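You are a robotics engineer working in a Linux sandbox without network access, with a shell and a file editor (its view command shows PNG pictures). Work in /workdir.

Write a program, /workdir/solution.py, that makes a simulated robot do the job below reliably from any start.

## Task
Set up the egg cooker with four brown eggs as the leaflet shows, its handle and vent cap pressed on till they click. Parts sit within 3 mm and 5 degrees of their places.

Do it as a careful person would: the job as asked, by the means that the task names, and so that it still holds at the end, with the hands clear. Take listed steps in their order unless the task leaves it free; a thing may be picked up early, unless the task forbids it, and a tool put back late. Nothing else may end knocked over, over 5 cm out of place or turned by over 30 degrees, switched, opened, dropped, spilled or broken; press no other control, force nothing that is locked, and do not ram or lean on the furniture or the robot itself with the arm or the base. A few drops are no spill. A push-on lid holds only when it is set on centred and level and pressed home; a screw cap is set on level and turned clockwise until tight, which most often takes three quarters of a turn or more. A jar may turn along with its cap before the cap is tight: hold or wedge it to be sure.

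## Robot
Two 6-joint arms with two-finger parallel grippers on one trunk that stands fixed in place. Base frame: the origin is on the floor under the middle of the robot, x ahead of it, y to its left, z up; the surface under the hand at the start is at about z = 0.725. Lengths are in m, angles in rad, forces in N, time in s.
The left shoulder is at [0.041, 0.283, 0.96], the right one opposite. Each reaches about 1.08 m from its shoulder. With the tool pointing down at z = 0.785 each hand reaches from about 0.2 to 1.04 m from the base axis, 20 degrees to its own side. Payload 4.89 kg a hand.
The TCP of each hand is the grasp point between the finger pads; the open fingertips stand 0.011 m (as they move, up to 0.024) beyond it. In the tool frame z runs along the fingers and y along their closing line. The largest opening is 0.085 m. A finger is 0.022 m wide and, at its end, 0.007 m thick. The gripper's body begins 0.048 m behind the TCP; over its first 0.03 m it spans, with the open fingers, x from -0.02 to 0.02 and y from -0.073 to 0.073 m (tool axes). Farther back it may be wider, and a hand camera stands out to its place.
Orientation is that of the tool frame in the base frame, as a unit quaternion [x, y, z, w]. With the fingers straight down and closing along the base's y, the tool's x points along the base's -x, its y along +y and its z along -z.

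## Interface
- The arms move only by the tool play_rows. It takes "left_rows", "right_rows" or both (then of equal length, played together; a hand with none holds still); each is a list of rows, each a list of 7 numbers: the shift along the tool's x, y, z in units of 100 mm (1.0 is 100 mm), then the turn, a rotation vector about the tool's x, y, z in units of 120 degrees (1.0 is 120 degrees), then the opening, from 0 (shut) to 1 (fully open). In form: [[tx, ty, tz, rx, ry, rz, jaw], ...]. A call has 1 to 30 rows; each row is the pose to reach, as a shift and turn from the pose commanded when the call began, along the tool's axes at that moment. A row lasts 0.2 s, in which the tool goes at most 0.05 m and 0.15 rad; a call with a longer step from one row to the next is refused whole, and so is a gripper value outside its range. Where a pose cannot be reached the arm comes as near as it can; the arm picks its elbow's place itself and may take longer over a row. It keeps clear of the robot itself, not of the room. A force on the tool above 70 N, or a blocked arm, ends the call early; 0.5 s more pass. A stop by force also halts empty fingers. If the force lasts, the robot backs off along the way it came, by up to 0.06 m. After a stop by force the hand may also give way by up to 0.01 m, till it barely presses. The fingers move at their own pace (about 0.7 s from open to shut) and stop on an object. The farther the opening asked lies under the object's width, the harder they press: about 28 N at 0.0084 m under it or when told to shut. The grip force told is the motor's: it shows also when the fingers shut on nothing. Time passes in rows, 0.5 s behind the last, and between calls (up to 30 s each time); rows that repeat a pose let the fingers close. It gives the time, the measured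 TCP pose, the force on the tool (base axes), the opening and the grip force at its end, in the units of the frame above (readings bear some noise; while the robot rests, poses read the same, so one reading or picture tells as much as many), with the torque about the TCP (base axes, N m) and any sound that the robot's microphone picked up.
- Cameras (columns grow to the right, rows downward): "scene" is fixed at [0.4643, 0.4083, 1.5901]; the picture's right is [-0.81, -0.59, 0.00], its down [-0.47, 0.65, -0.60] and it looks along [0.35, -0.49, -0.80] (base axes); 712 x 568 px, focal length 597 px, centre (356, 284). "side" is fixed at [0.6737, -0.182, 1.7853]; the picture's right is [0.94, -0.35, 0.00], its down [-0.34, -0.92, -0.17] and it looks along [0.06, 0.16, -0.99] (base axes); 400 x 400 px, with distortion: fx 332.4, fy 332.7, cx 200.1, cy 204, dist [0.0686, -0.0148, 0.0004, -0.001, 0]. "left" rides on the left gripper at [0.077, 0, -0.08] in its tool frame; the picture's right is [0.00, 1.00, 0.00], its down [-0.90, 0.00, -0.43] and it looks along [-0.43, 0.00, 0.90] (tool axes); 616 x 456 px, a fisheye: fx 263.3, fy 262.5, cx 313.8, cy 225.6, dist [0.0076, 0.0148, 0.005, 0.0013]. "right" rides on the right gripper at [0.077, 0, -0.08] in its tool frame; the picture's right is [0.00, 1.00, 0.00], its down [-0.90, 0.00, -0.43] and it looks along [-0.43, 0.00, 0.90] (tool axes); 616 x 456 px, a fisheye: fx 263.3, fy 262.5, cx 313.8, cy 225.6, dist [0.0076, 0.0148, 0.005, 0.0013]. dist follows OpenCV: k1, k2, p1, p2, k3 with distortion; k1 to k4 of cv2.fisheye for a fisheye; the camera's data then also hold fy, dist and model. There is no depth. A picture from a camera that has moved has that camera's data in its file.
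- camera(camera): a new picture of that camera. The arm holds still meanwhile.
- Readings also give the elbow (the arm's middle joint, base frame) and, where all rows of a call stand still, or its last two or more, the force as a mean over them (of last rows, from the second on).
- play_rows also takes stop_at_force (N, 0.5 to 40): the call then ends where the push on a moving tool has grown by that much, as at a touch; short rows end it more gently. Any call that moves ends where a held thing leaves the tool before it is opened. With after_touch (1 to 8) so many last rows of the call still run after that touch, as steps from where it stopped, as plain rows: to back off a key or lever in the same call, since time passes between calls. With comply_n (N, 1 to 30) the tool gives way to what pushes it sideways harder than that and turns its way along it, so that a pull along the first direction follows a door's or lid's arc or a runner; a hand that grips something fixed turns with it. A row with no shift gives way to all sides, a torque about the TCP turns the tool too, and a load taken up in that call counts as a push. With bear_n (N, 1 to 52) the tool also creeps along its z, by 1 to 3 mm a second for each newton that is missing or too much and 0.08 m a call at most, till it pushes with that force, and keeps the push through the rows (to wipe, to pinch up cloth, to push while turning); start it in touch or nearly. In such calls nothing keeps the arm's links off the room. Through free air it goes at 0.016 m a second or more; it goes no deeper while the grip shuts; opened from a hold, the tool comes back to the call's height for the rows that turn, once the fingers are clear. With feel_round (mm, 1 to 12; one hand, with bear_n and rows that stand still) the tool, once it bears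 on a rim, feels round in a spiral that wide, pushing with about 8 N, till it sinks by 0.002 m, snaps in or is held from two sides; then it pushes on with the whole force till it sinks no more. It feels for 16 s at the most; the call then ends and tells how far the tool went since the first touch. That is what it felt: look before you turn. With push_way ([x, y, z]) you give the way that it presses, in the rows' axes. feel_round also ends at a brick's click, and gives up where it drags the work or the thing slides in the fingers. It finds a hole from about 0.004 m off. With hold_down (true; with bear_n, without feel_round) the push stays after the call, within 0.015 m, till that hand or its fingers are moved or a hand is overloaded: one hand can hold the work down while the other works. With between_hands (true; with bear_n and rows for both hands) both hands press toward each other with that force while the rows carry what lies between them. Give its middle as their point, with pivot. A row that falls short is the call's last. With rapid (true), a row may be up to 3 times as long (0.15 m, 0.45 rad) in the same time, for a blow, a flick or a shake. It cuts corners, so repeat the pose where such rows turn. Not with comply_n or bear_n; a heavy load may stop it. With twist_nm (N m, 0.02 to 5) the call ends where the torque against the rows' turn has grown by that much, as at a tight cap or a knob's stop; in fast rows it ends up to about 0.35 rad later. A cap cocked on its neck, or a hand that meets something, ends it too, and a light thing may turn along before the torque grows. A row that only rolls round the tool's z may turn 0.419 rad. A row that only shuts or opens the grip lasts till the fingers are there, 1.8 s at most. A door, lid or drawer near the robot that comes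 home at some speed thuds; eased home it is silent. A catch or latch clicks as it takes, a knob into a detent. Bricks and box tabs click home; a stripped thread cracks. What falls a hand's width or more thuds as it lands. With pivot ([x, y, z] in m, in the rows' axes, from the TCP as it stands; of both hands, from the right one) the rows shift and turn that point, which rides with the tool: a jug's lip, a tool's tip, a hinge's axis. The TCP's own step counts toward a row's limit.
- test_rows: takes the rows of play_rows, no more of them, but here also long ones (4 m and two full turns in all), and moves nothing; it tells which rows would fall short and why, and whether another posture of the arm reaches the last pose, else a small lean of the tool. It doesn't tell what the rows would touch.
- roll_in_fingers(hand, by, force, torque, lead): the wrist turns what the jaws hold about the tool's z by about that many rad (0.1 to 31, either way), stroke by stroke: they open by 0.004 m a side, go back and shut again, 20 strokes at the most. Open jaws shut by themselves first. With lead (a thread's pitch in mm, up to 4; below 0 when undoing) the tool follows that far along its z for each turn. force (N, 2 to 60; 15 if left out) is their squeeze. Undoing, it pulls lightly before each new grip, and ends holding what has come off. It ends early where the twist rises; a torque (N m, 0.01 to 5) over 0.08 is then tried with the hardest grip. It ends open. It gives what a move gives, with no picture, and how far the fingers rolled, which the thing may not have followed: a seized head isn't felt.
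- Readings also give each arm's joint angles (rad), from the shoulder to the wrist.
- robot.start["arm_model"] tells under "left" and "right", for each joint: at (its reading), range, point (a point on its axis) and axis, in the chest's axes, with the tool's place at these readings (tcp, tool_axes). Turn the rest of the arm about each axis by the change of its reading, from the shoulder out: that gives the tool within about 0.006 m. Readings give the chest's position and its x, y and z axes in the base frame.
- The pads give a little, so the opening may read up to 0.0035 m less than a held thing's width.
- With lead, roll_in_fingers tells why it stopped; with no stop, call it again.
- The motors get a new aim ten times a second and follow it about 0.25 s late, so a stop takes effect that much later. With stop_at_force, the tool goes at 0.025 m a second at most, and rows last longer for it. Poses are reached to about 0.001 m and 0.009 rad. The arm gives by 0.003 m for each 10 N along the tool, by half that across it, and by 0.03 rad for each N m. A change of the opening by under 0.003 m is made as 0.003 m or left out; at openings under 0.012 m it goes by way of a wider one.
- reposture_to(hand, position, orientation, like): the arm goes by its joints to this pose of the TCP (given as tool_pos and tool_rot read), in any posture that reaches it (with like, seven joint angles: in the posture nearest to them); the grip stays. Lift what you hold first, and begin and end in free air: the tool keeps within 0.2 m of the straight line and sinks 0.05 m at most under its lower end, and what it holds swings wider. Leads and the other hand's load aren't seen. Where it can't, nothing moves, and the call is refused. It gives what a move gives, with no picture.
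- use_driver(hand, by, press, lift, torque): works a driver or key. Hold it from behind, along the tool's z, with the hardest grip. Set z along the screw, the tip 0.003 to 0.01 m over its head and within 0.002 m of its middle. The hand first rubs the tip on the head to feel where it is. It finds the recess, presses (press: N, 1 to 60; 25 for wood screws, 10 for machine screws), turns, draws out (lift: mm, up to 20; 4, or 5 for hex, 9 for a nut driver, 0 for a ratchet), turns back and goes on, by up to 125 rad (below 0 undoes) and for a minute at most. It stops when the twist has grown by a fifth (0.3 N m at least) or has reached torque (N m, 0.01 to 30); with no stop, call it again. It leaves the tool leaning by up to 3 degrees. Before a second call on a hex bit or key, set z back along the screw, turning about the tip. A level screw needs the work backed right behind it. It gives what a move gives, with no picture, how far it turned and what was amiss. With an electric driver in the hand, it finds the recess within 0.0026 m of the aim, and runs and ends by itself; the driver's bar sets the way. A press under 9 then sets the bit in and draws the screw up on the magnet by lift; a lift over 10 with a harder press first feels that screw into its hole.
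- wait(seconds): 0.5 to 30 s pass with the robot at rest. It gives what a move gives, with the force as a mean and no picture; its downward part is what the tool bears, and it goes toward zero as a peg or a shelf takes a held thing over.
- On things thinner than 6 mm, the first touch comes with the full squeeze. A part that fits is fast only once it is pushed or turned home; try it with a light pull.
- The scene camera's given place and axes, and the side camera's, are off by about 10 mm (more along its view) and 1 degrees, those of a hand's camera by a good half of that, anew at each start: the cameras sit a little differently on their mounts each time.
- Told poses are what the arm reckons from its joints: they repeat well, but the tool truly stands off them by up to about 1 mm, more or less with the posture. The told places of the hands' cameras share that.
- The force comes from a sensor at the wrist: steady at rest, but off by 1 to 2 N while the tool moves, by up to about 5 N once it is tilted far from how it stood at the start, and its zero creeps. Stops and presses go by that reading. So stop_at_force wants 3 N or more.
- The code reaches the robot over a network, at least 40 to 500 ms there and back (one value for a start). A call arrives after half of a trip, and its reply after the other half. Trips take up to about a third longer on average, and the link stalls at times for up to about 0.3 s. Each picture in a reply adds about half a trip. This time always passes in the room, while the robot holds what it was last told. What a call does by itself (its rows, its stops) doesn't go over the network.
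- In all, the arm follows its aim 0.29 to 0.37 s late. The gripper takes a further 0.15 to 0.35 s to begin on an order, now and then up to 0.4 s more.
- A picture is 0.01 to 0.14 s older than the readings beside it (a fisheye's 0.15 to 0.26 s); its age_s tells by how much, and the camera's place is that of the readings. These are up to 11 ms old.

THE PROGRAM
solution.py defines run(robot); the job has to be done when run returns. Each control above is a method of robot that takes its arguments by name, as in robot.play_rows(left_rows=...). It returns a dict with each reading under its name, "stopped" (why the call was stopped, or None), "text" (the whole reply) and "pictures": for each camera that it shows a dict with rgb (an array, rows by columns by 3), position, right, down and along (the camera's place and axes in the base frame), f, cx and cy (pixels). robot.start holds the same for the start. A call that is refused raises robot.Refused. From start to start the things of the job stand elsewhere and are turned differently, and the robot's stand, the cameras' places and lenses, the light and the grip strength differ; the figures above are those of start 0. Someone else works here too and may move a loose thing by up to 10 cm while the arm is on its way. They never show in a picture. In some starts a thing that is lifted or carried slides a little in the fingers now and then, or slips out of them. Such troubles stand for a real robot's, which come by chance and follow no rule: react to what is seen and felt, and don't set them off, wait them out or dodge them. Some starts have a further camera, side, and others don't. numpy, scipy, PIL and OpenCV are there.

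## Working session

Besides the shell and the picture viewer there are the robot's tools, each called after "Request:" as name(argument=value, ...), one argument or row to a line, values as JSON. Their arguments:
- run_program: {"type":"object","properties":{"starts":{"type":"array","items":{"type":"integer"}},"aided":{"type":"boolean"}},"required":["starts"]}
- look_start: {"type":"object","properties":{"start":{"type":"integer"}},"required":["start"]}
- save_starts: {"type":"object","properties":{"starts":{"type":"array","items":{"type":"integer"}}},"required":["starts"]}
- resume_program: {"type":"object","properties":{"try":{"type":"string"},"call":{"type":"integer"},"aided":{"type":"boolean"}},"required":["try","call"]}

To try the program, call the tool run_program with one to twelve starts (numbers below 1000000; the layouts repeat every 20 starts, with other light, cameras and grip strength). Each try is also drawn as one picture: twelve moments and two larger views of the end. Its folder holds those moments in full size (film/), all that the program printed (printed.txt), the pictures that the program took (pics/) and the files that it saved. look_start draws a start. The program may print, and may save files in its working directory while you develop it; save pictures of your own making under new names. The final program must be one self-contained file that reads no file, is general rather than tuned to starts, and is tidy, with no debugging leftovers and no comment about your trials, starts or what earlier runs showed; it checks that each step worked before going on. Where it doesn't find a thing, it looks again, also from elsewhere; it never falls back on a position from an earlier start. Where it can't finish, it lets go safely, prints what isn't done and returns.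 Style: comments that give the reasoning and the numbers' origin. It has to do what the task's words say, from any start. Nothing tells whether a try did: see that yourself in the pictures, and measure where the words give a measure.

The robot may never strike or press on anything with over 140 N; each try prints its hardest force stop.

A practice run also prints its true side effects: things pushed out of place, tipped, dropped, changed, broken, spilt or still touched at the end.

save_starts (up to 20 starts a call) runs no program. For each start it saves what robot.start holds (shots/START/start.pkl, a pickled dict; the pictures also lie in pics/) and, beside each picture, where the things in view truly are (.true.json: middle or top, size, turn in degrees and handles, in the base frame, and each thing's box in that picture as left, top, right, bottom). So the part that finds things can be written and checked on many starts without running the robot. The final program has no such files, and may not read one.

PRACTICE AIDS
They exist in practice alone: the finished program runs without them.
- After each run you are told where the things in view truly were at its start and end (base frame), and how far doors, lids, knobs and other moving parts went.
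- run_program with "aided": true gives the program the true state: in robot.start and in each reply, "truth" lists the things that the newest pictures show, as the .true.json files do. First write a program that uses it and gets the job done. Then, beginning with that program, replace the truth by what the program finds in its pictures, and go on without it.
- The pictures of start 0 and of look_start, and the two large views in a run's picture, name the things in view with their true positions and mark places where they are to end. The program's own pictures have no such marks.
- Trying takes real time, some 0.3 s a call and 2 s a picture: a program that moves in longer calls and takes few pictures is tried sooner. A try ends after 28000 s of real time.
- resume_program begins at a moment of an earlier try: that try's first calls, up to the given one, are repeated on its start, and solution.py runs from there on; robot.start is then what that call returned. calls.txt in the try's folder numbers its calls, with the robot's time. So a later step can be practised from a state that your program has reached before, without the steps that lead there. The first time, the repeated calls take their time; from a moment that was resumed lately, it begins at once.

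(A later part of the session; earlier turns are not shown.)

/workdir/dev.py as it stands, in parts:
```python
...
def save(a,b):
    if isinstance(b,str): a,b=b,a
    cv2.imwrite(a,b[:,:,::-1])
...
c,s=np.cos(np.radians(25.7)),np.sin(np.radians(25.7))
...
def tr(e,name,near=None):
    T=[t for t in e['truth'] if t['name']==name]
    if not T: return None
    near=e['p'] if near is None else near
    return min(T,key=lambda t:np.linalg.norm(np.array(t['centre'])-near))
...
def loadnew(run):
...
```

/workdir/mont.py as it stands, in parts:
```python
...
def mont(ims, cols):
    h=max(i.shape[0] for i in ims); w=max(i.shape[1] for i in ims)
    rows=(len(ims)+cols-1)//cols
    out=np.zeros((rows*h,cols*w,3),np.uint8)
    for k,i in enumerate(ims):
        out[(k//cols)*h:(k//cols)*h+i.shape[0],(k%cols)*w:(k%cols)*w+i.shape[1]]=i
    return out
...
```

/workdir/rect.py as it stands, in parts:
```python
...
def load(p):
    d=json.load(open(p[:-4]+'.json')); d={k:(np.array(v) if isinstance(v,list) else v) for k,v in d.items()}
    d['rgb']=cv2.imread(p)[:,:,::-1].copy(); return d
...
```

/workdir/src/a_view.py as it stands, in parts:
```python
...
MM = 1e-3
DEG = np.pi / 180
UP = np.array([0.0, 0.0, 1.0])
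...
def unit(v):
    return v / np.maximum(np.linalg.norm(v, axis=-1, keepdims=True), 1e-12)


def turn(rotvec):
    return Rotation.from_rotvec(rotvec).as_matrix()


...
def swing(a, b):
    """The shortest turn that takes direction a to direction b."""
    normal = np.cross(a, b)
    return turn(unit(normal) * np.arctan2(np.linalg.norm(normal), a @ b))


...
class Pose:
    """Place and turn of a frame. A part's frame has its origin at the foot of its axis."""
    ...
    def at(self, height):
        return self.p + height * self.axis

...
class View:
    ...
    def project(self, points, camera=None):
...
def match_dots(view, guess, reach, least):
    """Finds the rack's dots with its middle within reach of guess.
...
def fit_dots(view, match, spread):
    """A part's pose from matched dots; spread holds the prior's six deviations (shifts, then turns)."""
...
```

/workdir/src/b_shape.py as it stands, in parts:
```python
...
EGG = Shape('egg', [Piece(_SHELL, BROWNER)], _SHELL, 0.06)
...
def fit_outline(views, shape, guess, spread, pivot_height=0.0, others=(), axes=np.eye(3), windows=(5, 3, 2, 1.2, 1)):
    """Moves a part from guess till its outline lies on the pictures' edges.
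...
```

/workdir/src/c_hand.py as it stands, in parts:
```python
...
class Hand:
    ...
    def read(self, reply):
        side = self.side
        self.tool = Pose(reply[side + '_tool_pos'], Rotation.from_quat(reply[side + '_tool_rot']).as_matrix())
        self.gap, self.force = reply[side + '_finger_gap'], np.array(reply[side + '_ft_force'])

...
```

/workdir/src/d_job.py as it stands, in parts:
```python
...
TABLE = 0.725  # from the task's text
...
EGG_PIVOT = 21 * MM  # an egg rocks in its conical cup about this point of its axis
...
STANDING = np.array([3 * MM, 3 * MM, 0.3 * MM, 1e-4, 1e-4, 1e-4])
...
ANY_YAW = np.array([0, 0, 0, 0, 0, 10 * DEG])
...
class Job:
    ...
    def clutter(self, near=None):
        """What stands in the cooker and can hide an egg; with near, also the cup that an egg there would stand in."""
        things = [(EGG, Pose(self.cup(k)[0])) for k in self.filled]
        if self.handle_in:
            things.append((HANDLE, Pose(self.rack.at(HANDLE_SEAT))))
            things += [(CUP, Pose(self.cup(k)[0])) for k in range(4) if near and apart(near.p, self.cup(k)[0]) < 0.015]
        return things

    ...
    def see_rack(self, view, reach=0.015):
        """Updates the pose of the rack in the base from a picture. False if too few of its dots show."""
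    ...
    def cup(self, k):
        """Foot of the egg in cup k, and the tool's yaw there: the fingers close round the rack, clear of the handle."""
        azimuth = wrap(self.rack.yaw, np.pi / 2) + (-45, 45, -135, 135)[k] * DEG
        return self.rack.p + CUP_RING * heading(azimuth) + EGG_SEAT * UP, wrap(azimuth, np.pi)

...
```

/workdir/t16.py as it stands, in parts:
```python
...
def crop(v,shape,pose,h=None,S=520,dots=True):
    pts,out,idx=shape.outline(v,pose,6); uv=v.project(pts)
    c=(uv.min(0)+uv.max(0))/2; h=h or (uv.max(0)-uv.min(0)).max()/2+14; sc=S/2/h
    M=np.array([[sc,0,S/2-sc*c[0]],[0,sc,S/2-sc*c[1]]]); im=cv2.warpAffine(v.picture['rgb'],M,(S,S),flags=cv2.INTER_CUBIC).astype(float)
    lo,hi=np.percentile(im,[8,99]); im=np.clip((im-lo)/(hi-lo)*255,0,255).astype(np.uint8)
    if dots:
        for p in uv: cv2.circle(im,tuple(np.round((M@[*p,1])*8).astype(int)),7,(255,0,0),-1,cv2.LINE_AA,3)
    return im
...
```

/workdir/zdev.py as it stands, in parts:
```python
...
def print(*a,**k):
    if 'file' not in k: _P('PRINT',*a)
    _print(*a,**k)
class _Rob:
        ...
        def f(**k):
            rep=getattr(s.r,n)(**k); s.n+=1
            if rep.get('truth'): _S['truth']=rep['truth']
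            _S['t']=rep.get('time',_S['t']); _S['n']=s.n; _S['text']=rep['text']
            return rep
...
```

```bash
cd /workdir; cat t16.py | head -30; cat mont.py; grep -E 'look #|EGG|fit egg' runs/016_start34/trace.txt | sed -E 's/ +/ /g' | awk '$1>195 && $1<223' | cut -c1-150; cat > eggerr.py <<'E'
import glob,re,sys,numpy as np
E=[]
for r in sorted(glob.glob('runs/'+sys.argv[1]+'*')):
    x=[(float(m.group(1)),int(m.group(2))) for m in re.finditer(r'EGG \d tilt ([\d.]+) \|.*ttilt (\d+)',open(r+'/trace.txt').read())]
    print(r[5:],x)
E
python3 eggerr.py 01[46]
```

```text
from shapes import *
def crop(v,shape,pose,h=None,S=520,dots=True):
    pts,out,idx=shape.outline(v,pose,6); uv=v.project(pts)
    c=(uv.min(0)+uv.max(0))/2; h=h or (uv.max(0)-uv.min(0)).max()/2+14; sc=S/2/h
    M=np.array([[sc,0,S/2-sc*c[0]],[0,sc,S/2-sc*c[1]]]); im=cv2.warpAffine(v.picture['rgb'],M,(S,S),flags=cv2.INTER_CUBIC).astype(float)
    lo,hi=np.percentile(im,[8,99]); im=np.clip((im-lo)/(hi-lo)*255,0,255).astype(np.uint8)
    if dots:
        for p in uv: cv2.circle(im,tuple(np.round((M@[*p,1])*8).astype(int)),7,(255,0,0),-1,cv2.LINE_AA,3)
    return im
if __name__=='__main__':
    V=loadnew('runs/011_start6'); ims=[]
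    for i in (81,83,84,87,89):
        v=V[i]; t=tr(v.e,'dome lid'); g=Pose(np.array(t['centre'])-0.053*UP+[0.0003,0.0005,0]); ims.append(crop(v,LID,g))
    ims.append(crop(v,NECK,g))
    save('v/a.png',mont(ims,3))
import pickle, numpy as np, cv2, sys
def mont(ims, cols):
    h=max(i.shape[0] for i in ims); w=max(i.shape[1] for i in ims)
    rows=(len(ims)+cols-1)//cols
    out=np.zeros((rows*h,cols*w,3),np.uint8)
    for k,i in enumerate(ims):
        out[(k//cols)*h:(k//cols)*h+i.shape[0],(k%cols)*w:(k%cols)*w+i.shape[1]]=i
    return out
def save(p,im): cv2.imwrite(p,im[:,:,::-1])
 199.3 look #39 call 114 left [794.0 -47.1 892.4] yaw -80
 202.9 look #40 call 116 left [768.3 -84.0 892.9] yaw -0
 206.4 look #41 call 118 left [763.0 -92.4 892.3] yaw 80
 206.4 fit egg [39, 40, 41] sup 0.92 seen 0.81 [807.6 -83.5 780.2] lean[0.2 -4.9] yaw 0.0 | err[-0.3 0.1 -0.3] ttilt 1 tyaw -57
 206.4 EGG 0 tilt 4.9 | err[-0.3 0.1 -0.3] ttilt 1 tyaw -57
 211.2 look #42 call 121 left [777.3 -52.3 894.9] yaw -0
 214.7 look #43 call 123 left [793.8 -46.6 892.8] yaw -80
 218.3 look #44 call 125 left [768.8 -84.0 893.3] yaw -0
 221.8 look #45 call 127 left [762.7 -93.1 893.3] yaw 80
 221.8 fit egg [43, 44, 45] sup 0.86 seen 0.80 [807.5 -83.2 780.0] lean[0.4 -5.6] yaw 0.0 | err[-0.3 0.1 -0.5] ttilt 1 tyaw -57
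 221.8 EGG 0 tilt 5.6 | err[-0.3 0.1 -0.5] ttilt 1 tyaw -57
014_start26 [(2.0, 0), (0.5, 0), (1.4, 0), (1.6, 0)]
014_start27 [(1.6, 0), (1.3, 0), (1.8, 1), (1.7, 0)]
014_start28 [(0.5, 0), (5.5, 5), (5.6, 5), (0.3, 1), (2.0, 0), (1.5, 0)]
014_start29 [(1.3, 0), (2.3, 0), (1.5, 0), (2.2, 0)]
014_start30 [(1.4, 0), (2.2, 0), (1.9, 1), (1.5, 0)]
014_start31 [(1.0, 0), (0.3, 1), (2.2, 0), (1.1, 0)]
016_start32 [(1.2, 0), (2.0, 0), (2.0, 0), (2.5, 0)]
016_start33 [(2.1, 0), (1.8, 0), (1.0, 1), (1.2, 0)]
016_start34 [(4.9, 1), (5.6, 1), (5.2, 6), (5.9, 6), (5.2, 1), (3.9, 1), (1.7, 1), (1.3, 0), (0.4, 0)]
016_start35 [(0.9, 0), (1.2, 0), (0.1, 1), (2.0, 1)]
016_start36 [(0.9, 0), (2.3, 0), (0.9, 0), (1.9, 0)]
016_start37 [(0.3, 0), (1.6, 1), (1.0, 0), (1.8, 0)]
016_start38 [(1.7, 0), (0.3, 0), (1.7, 0), (0.8, 0)]
016_start39 [(1.3, 0), (1.7, 1), (0.8, 0), (1.4, 0)]
016_start40 [(0.9, 0), (0.4, 1), (0.6, 0), (1.9, 0)]
016_start41 [(5.0, 0), (1.1, 0), (0.3, 0), (1.1, 0), (1.2, 0)]
016_start42 [(1.2, 0), (1.4, 0), (2.9, 1), (0.6, 0)]
016_start43 [(1.0, 0), (0.5, 1), (0.6, 0), (1.1, 0)]
```

```bash
cd /workdir; cat > t26.py <<'E'
exec(open('dev.py').read())
exec(open('t16.py').read().split('\n',1)[1].split("if __name__")[0])
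V=loadnew('runs/016_start34'); ims=[]
g=Pose([0.8076,-0.0835,0.7802],swing(UP,unit(np.array([0.003,-0.085,1]))))
u=Pose(g.at(0.021)-0.021*UP)
for p in (g,u):
  for i in (39,40,41): ims.append(crop(V[i],EGG,p,S=400))
save('v/a.png',mont(ims,3))
E
python3 t26.py; grep -B4 'EGG 0 tilt 5.0' runs/016_start41/trace.txt | grep -v play | cut -c1-150
```

```text
 186.1   look #41 call 118 left [775.3 -74.6 892.7] yaw 80
 186.1     dots 41 12 [783.2 -36.0 773.7] lean[1.3 -0.5] yaw 5.9 | err[-0.5 -0.1 -1.3] ttilt 0 tyaw 5
 186.1     fit egg [39, 40, 41] sup 0.90 seen 0.85 [816.8 -62.6 780.0] lean[2.4 -4.4] yaw 0.1 | err[-0.0 0.2 -0.5] ttilt 0 tyaw -47
 186.1   EGG 0 tilt 5.0 | err[-0.0 0.2 -0.5] ttilt 0 tyaw -47
```

View /workdir/v/a.png

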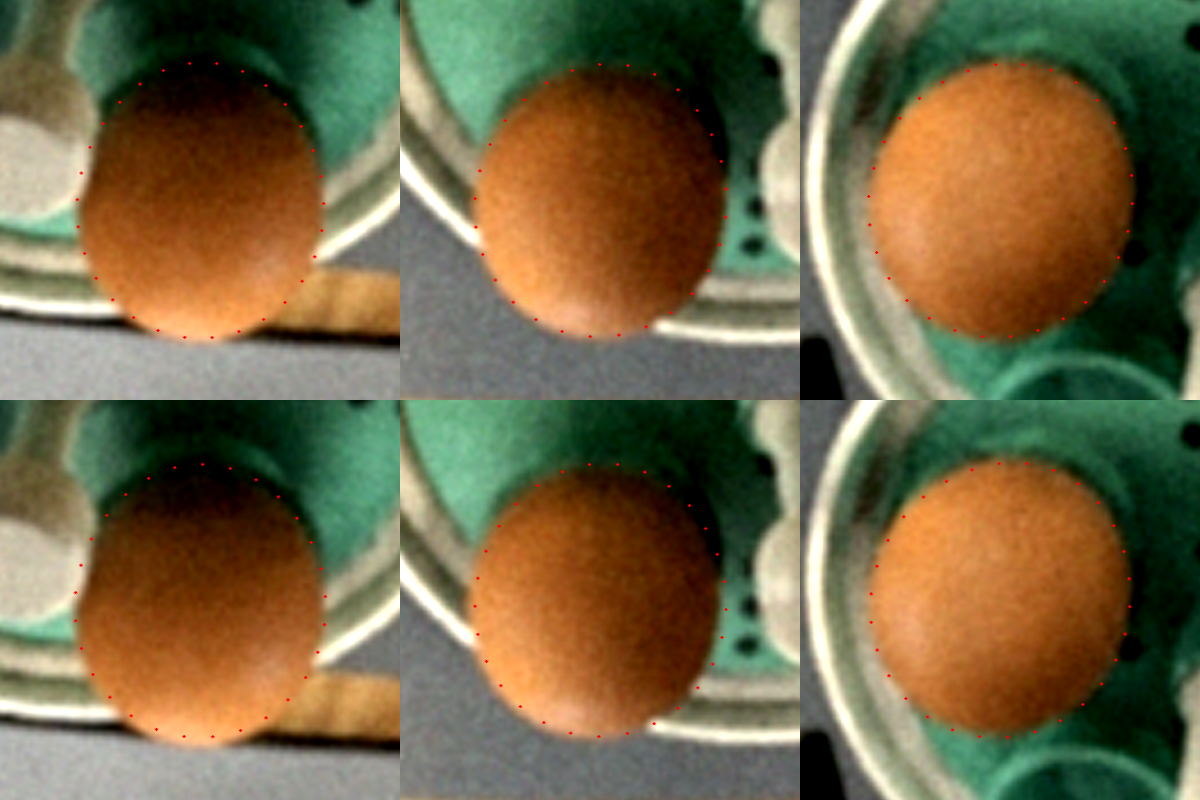

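```bash
cd /workdir; cat > t27.py <<'E'
exec(open('dev.py').read())
class J(Job):
    def __init__(s): s.filled=[]; s.handle_in=True
out=[]
for r in sorted(glob.glob('runs/01[246]*')):
    T=open(r+'/trace.txt').read()
    M=list(re.finditer(r'fit egg \[(\d+), (\d+), (\d+)\].*\n.*EGG (\d) tilt ([\d.]+) \|.*ttilt (\d+)',T))
    if not M: continue
    try: V=loadnew(r)
    except AssertionError: continue
    for m in M:
        vs=[V[int(m.group(i))] for i in (1,2,3)]; k=int(m.group(4)); t=tr(vs[2].e,'egg rack')
        if t is None: continue
        j=J(); j.filled=list(range(k)); j.rack=Pose([*t['centre'][:2],0.775],turn(UP*np.radians(t['yaw']+90))); j.base=Pose([*t['centre'][:2],TABLE])
        C=[];C2=[]
        for v in vs:
            if j.see_rack(v): C.append(j.cup(k)[0])
            keep=j.rack; lv=Pose([*keep.p[:2],0.775],turn(UP*keep.yaw)); f=fit_dots(v,match_dots(v,lv,0.015,5),STANDING+ANY_YAW)
            if f: j.rack=f; C2.append(j.cup(k)[0]); j.rack=keep
        row=[int(m.group(6)),float(m.group(5)),k]
        for c,lat in ((np.mean(C,0),.3),(np.mean(C,0),.6),(np.mean(C2,0),.3),(np.mean(C2,0),.6),(np.mean(C2,0),1.2),(np.mean(C2,0),5)):
            up=Pose(c); f=fit_outline(vs,EGG,up,np.array([lat*MM,lat*MM,0.8*MM,8*DEG,8*DEG,1e-4]),EGG_PIVOT,j.clutter(up),windows=(8,5,3,2,1.2,1)); row.append(f.pose.tilt/DEG)
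        out.append(row)
out=np.array(out); np.save('v/egg.npy',out)
lo=out[:,0]<=1
print(lo.sum(),'mean',out[lo].mean(0),'\nmax',out[lo].max(0),'\np95',np.percentile(out[lo],95,axis=0)); print(out[~lo])
for k in range(4): print(k,out[lo&(out[:,2]==k)].mean(0))
E
time python3 t27.py
```

```text
108 mean [0.22 1.52 1.42 0.94 0.97 0.88 0.93 1.08 1.29] 
max [1.   5.6  3.   2.46 2.09 2.54 2.11 2.43 3.2 ] 
p95 [1.   3.76 3.   2.1  1.97 1.75 1.86 2.   2.49]
[[5.   5.8  3.   5.34 5.28 5.34 5.28 5.3  5.23]
 [5.   6.5  3.   5.59 5.36 5.49 5.29 4.79 4.33]
 [2.   2.1  3.   1.84 1.57 1.84 1.58 1.11 0.71]
 [5.   5.5  1.   5.52 5.77 5.52 5.76 5.97 6.1 ]
 [5.   5.6  1.   5.47 5.35 5.4  5.34 5.03 5.07]
 [6.   5.2  0.   5.04 4.59 4.92 4.47 4.14 3.8 ]
 [6.   5.9  0.   5.17 4.79 5.24 4.77 4.36 4.01]]
0 [0.19 1.94 0.   1.17 1.04 0.94 0.89 0.89 1.07]
1 [0.38 1.28 1.   0.82 0.89 0.81 0.89 1.07 1.26]
2 [0.19 1.32 2.   0.83 0.91 0.85 0.92 1.12 1.33]
3 [0.12 1.43 3.   0.91 1.02 0.9  1.01 1.28 1.53]
real	2m1.824s
user	2m0.766s
sys	0m1.997s
```

```bash
cd /workdir; cat > t28.py <<'E'
exec(open('dev.py').read())
def cr(v,p,h=55,S=300):
    c=v.project(np.array(p)); sc=S/2/h
    M=np.array([[sc,0,S/2-sc*c[0]],[0,sc,S/2-sc*c[1]]]); return cv2.warpAffine(v.picture['rgb'],M,(S,S),flags=cv2.INTER_CUBIC)
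ims=[]
for r,ids in (('016_start38',(88,89,90,92)),('016_start41',(93,94,95))):
    V=loadnew('runs/'+r)
    for i in ids: v=V[i]; ims.append(cr(v,tr(v.e,'steam vent cap')['centre']))
    print(tr(v.e,'steam vent cap'))
for r in sorted(glob.glob('runs/01[1-4]*')):
    try: L=pickle.load(open(r+'/log.pkl','rb'))
    except: continue
    S={}
    for i,e in enumerate(L):
        for t in e['truth'] or []:
            if t.get('tilt',0)>25 and np.hypot(*(np.array(t['centre'])-e['p'])[:2])<0.13 and e['gap']>0.045: S.setdefault((t['name'][-6:],t['tilt']//5*5,tuple(np.round(t['centre'],2))),[]).append((i,int(e['p'][2]*1e3)))
    for k,v in S.items():
        if len(v)>1: print(r[5:],k[0],k[1],np.array(k[2]),v[:5])
save('v/a.png',mont(ims,4))
E
python3 t28.py
```

```text
{'name': 'steam vent cap', 'centre': [0.718, -0.36, 0.745], 'size': [0.032, 0.032, 0.024], 'yaw': -75.0, 'tilt': 44, 'foot_top_z': [0.721, 0.769]}
{'name': 'steam vent cap', 'centre': [0.642, -0.297, 0.745], 'size': [0.032, 0.032, 0.024], 'yaw': -5.0, 'tilt': 180, 'foot_top_z': [0.733, 0.757]}
012_start1 wn egg 60 [ 0.74 -0.3   0.76] [(119, 924), (120, 954), (122, 955), (125, 924), (126, 954)]
012_start1 wn egg 100 [ 0.76 -0.26  0.78] [(119, 924), (120, 954), (122, 955), (125, 924), (126, 954)]
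012_start1 wn egg 60 [ 0.71 -0.27  0.77] [(119, 924), (120, 954), (122, 955), (125, 924), (126, 954)]
012_start1 me lid 135 [ 0.72 -0.31  0.79] [(119, 924), (120, 954), (122, 955), (125, 924), (126, 954)]
012_start1 nt cap 135 [ 0.69 -0.34  0.75] [(119, 924), (122, 955), (125, 924), (128, 954)]
012_start1 wn egg 65 [ 0.82 -0.1   0.8 ] [(120, 954), (121, 954), (126, 954), (127, 954)]
012_start16 wn egg 105 [ 0.73 -0.27  0.76] [(126, 925), (129, 954), (131, 954), (138, 924), (141, 954)]
012_start16 nt cap 180 [ 0.68 -0.49  0.74] [(127, 816), (128, 816), (132, 816), (133, 816), (136, 816)]
012_start16 g rack 125 [ 0.77 -0.1   0.82] [(129, 954), (130, 955), (134, 954), (141, 954), (142, 954)]
012_start16 wn egg 85 [ 0.89 -0.23  0.75] [(129, 954), (141, 954)]
012_start16 wn egg 85 [ 0.89 -0.14  0.75] [(129, 954), (141, 954)]
012_start16 wn egg 75 [ 0.84 -0.26  0.75] [(129, 954), (135, 954), (141, 954), (147, 954)]
012_start16 me lid 60 [ 0.75 -0.21  0.83] [(129, 954), (141, 954)]
012_start16 handle 85 [ 0.74 -0.11  0.77] [(129, 954), (130, 955), (134, 954), (141, 954), (142, 954)]
012_start18 nt cap 40 [ 0.67 -0.42  0.74] [(111, 924), (112, 816), (113, 816), (115, 816), (116, 816)]
012_start18 wn egg 45 [ 0.72 -0.2   0.82] [(114, 955), (118, 816)]
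012_start18 wn egg 75 [ 0.8  -0.03  0.74] [(117, 954), (133, 955)]
012_start18 wn egg 105 [ 0.66 -0.18  0.8 ] [(119, 816), (123, 955), (137, 955)]
012_start18 me lid 180 [ 0.94 -0.39  0.78] [(124, 954), (138, 954)]
012_start19 me lid 140 [ 0.67 -0.4   0.79] [(111, 925), (113, 924)]
012_start19 me lid 135 [ 0.67 -0.4   0.79] [(115, 924), (117, 924), (119, 925)]
012_start19 nt cap 135 [ 0.68 -0.36  0.75] [(115, 924), (117, 924), (119, 925)]
012_start6 g rack 150 [ 0.67 -0.23  0.79] [(116, 925), (117, 816), (118, 816), (119, 803)]
012_start6 wn egg 135 [ 0.66 -0.24  0.75] [(116, 925), (117, 816), (118, 816), (119, 803)]
012_start6 wn egg 75 [ 0.79 -0.3   0.75] [(116, 925), (117, 816), (118, 816), (119, 803), (120, 924)]
012_start6 me lid 145 [ 0.71 -0.48  0.78] [(116, 925), (117, 816), (118, 816), (119, 803)]
012_start6 handle 150 [ 0.69 -0.23  0.76] [(116, 925), (117, 816), (118, 816), (119, 803)]
012_start6 wn egg 130 [ 0.66 -0.25  0.75] [(120, 924), (121, 816), (122, 816), (123, 802), (124, 767)]
012_start6 handle 145 [ 0.68 -0.23  0.76] [(120, 924), (121, 816), (122, 816), (123, 802), (124, 767)]
012_start6 nt cap 180 [ 0.8  -0.38  0.74] [(149, 816), (150, 816), (152, 816), (153, 816), (155, 955)]
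012_start6 g rack 150 [ 0.66 -0.23  0.79] [(155, 955), (158, 955), (169, 954), (172, 955)]
014_start31 nt cap 180 [ 0.76 -0.21  0.74] [(104, 816), (105, 816), (106, 954), (107, 816), (108, 816)]
```

View /workdir/v/a.png

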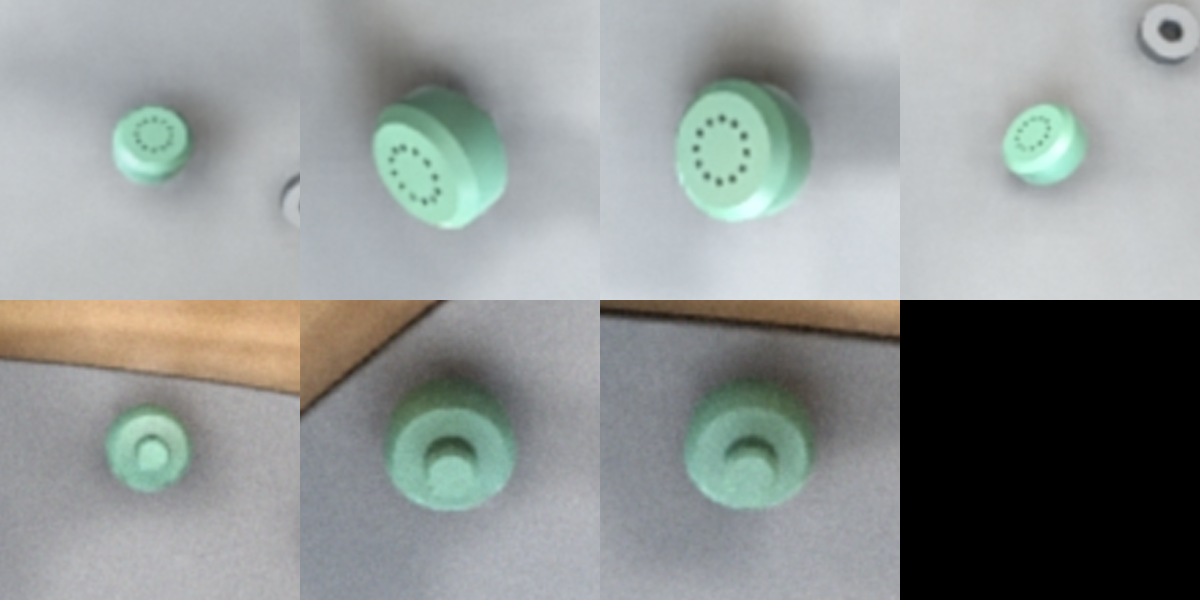

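```bash
cd /workdir; cat > t29.py <<'E'
import glob,re,numpy as np
np.set_printoptions(precision=2,suppress=True,linewidth=200)
A=[];B=[]
for r in sorted(glob.glob('runs/01[46]*')):
    L=open(r+'/trace.txt').read().split('\n')
    for i,l in enumerate(L):
        m=re.search(r'fit cap \[(\d+)\] sup ([\d.]+) seen ([\d.]+).*err\[([^\]]*)\] ttilt (\d+)',l)
        if m and int(m.group(5))<10:
            d=re.search(r'dots \d+ (\S+) .*?(?:err\[([^\]]*)\])?( ttilt.*)?$',L[i+1])
            hold=any('HOLD' in x for x in L[i+1:i+6]) and not any('look' in x for x in L[i+1:i+3])
            (A if hold else B).append([float(m.group(2)),float(m.group(3)),*map(float,m.group(4).split()),bool(d and d.group(1)!='None')])
for X in (np.array(A),np.array(B)):
    print(len(X),'vents',X[:,5].mean()); print(np.percentile(X,[0,5,50,95,100],axis=0)); print(X[X[:,5]==0][:12])
E
python3 t29.py
```

```text
196 vents 1.0
[[ 0.64  0.79 -0.5  -1.5  -1.9   1.  ]
 [ 0.85  0.8   0.   -1.1  -1.6   1.  ]
 [ 0.95  0.81  0.9   0.   -0.8   1.  ]
 [ 0.98  0.82  2.3   0.9   0.2   1.  ]
 [ 0.99  0.82  2.8   1.2   0.8   1.  ]]
[]
79 vents 0.9493670886075949
[[ 0.63  1.   -1.3  -1.1  -3.    0.  ]
 [ 0.76  1.   -0.82 -1.   -0.7   0.9 ]
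 [ 0.87  1.    0.   -0.1   0.1   1.  ]
 [ 0.92  1.    1.3   0.7   0.91  1.  ]
 [ 0.98  1.    3.    0.9   1.2   1.  ]]
[[ 0.63  1.    2.6  -0.8  -0.3   0.  ]
 [ 0.85  1.   -0.8   0.    0.9   0.  ]
 [ 0.9   1.   -0.6  -0.2   0.1   0.  ]
 [ 0.93  1.   -1.   -0.    0.4   0.  ]]
```

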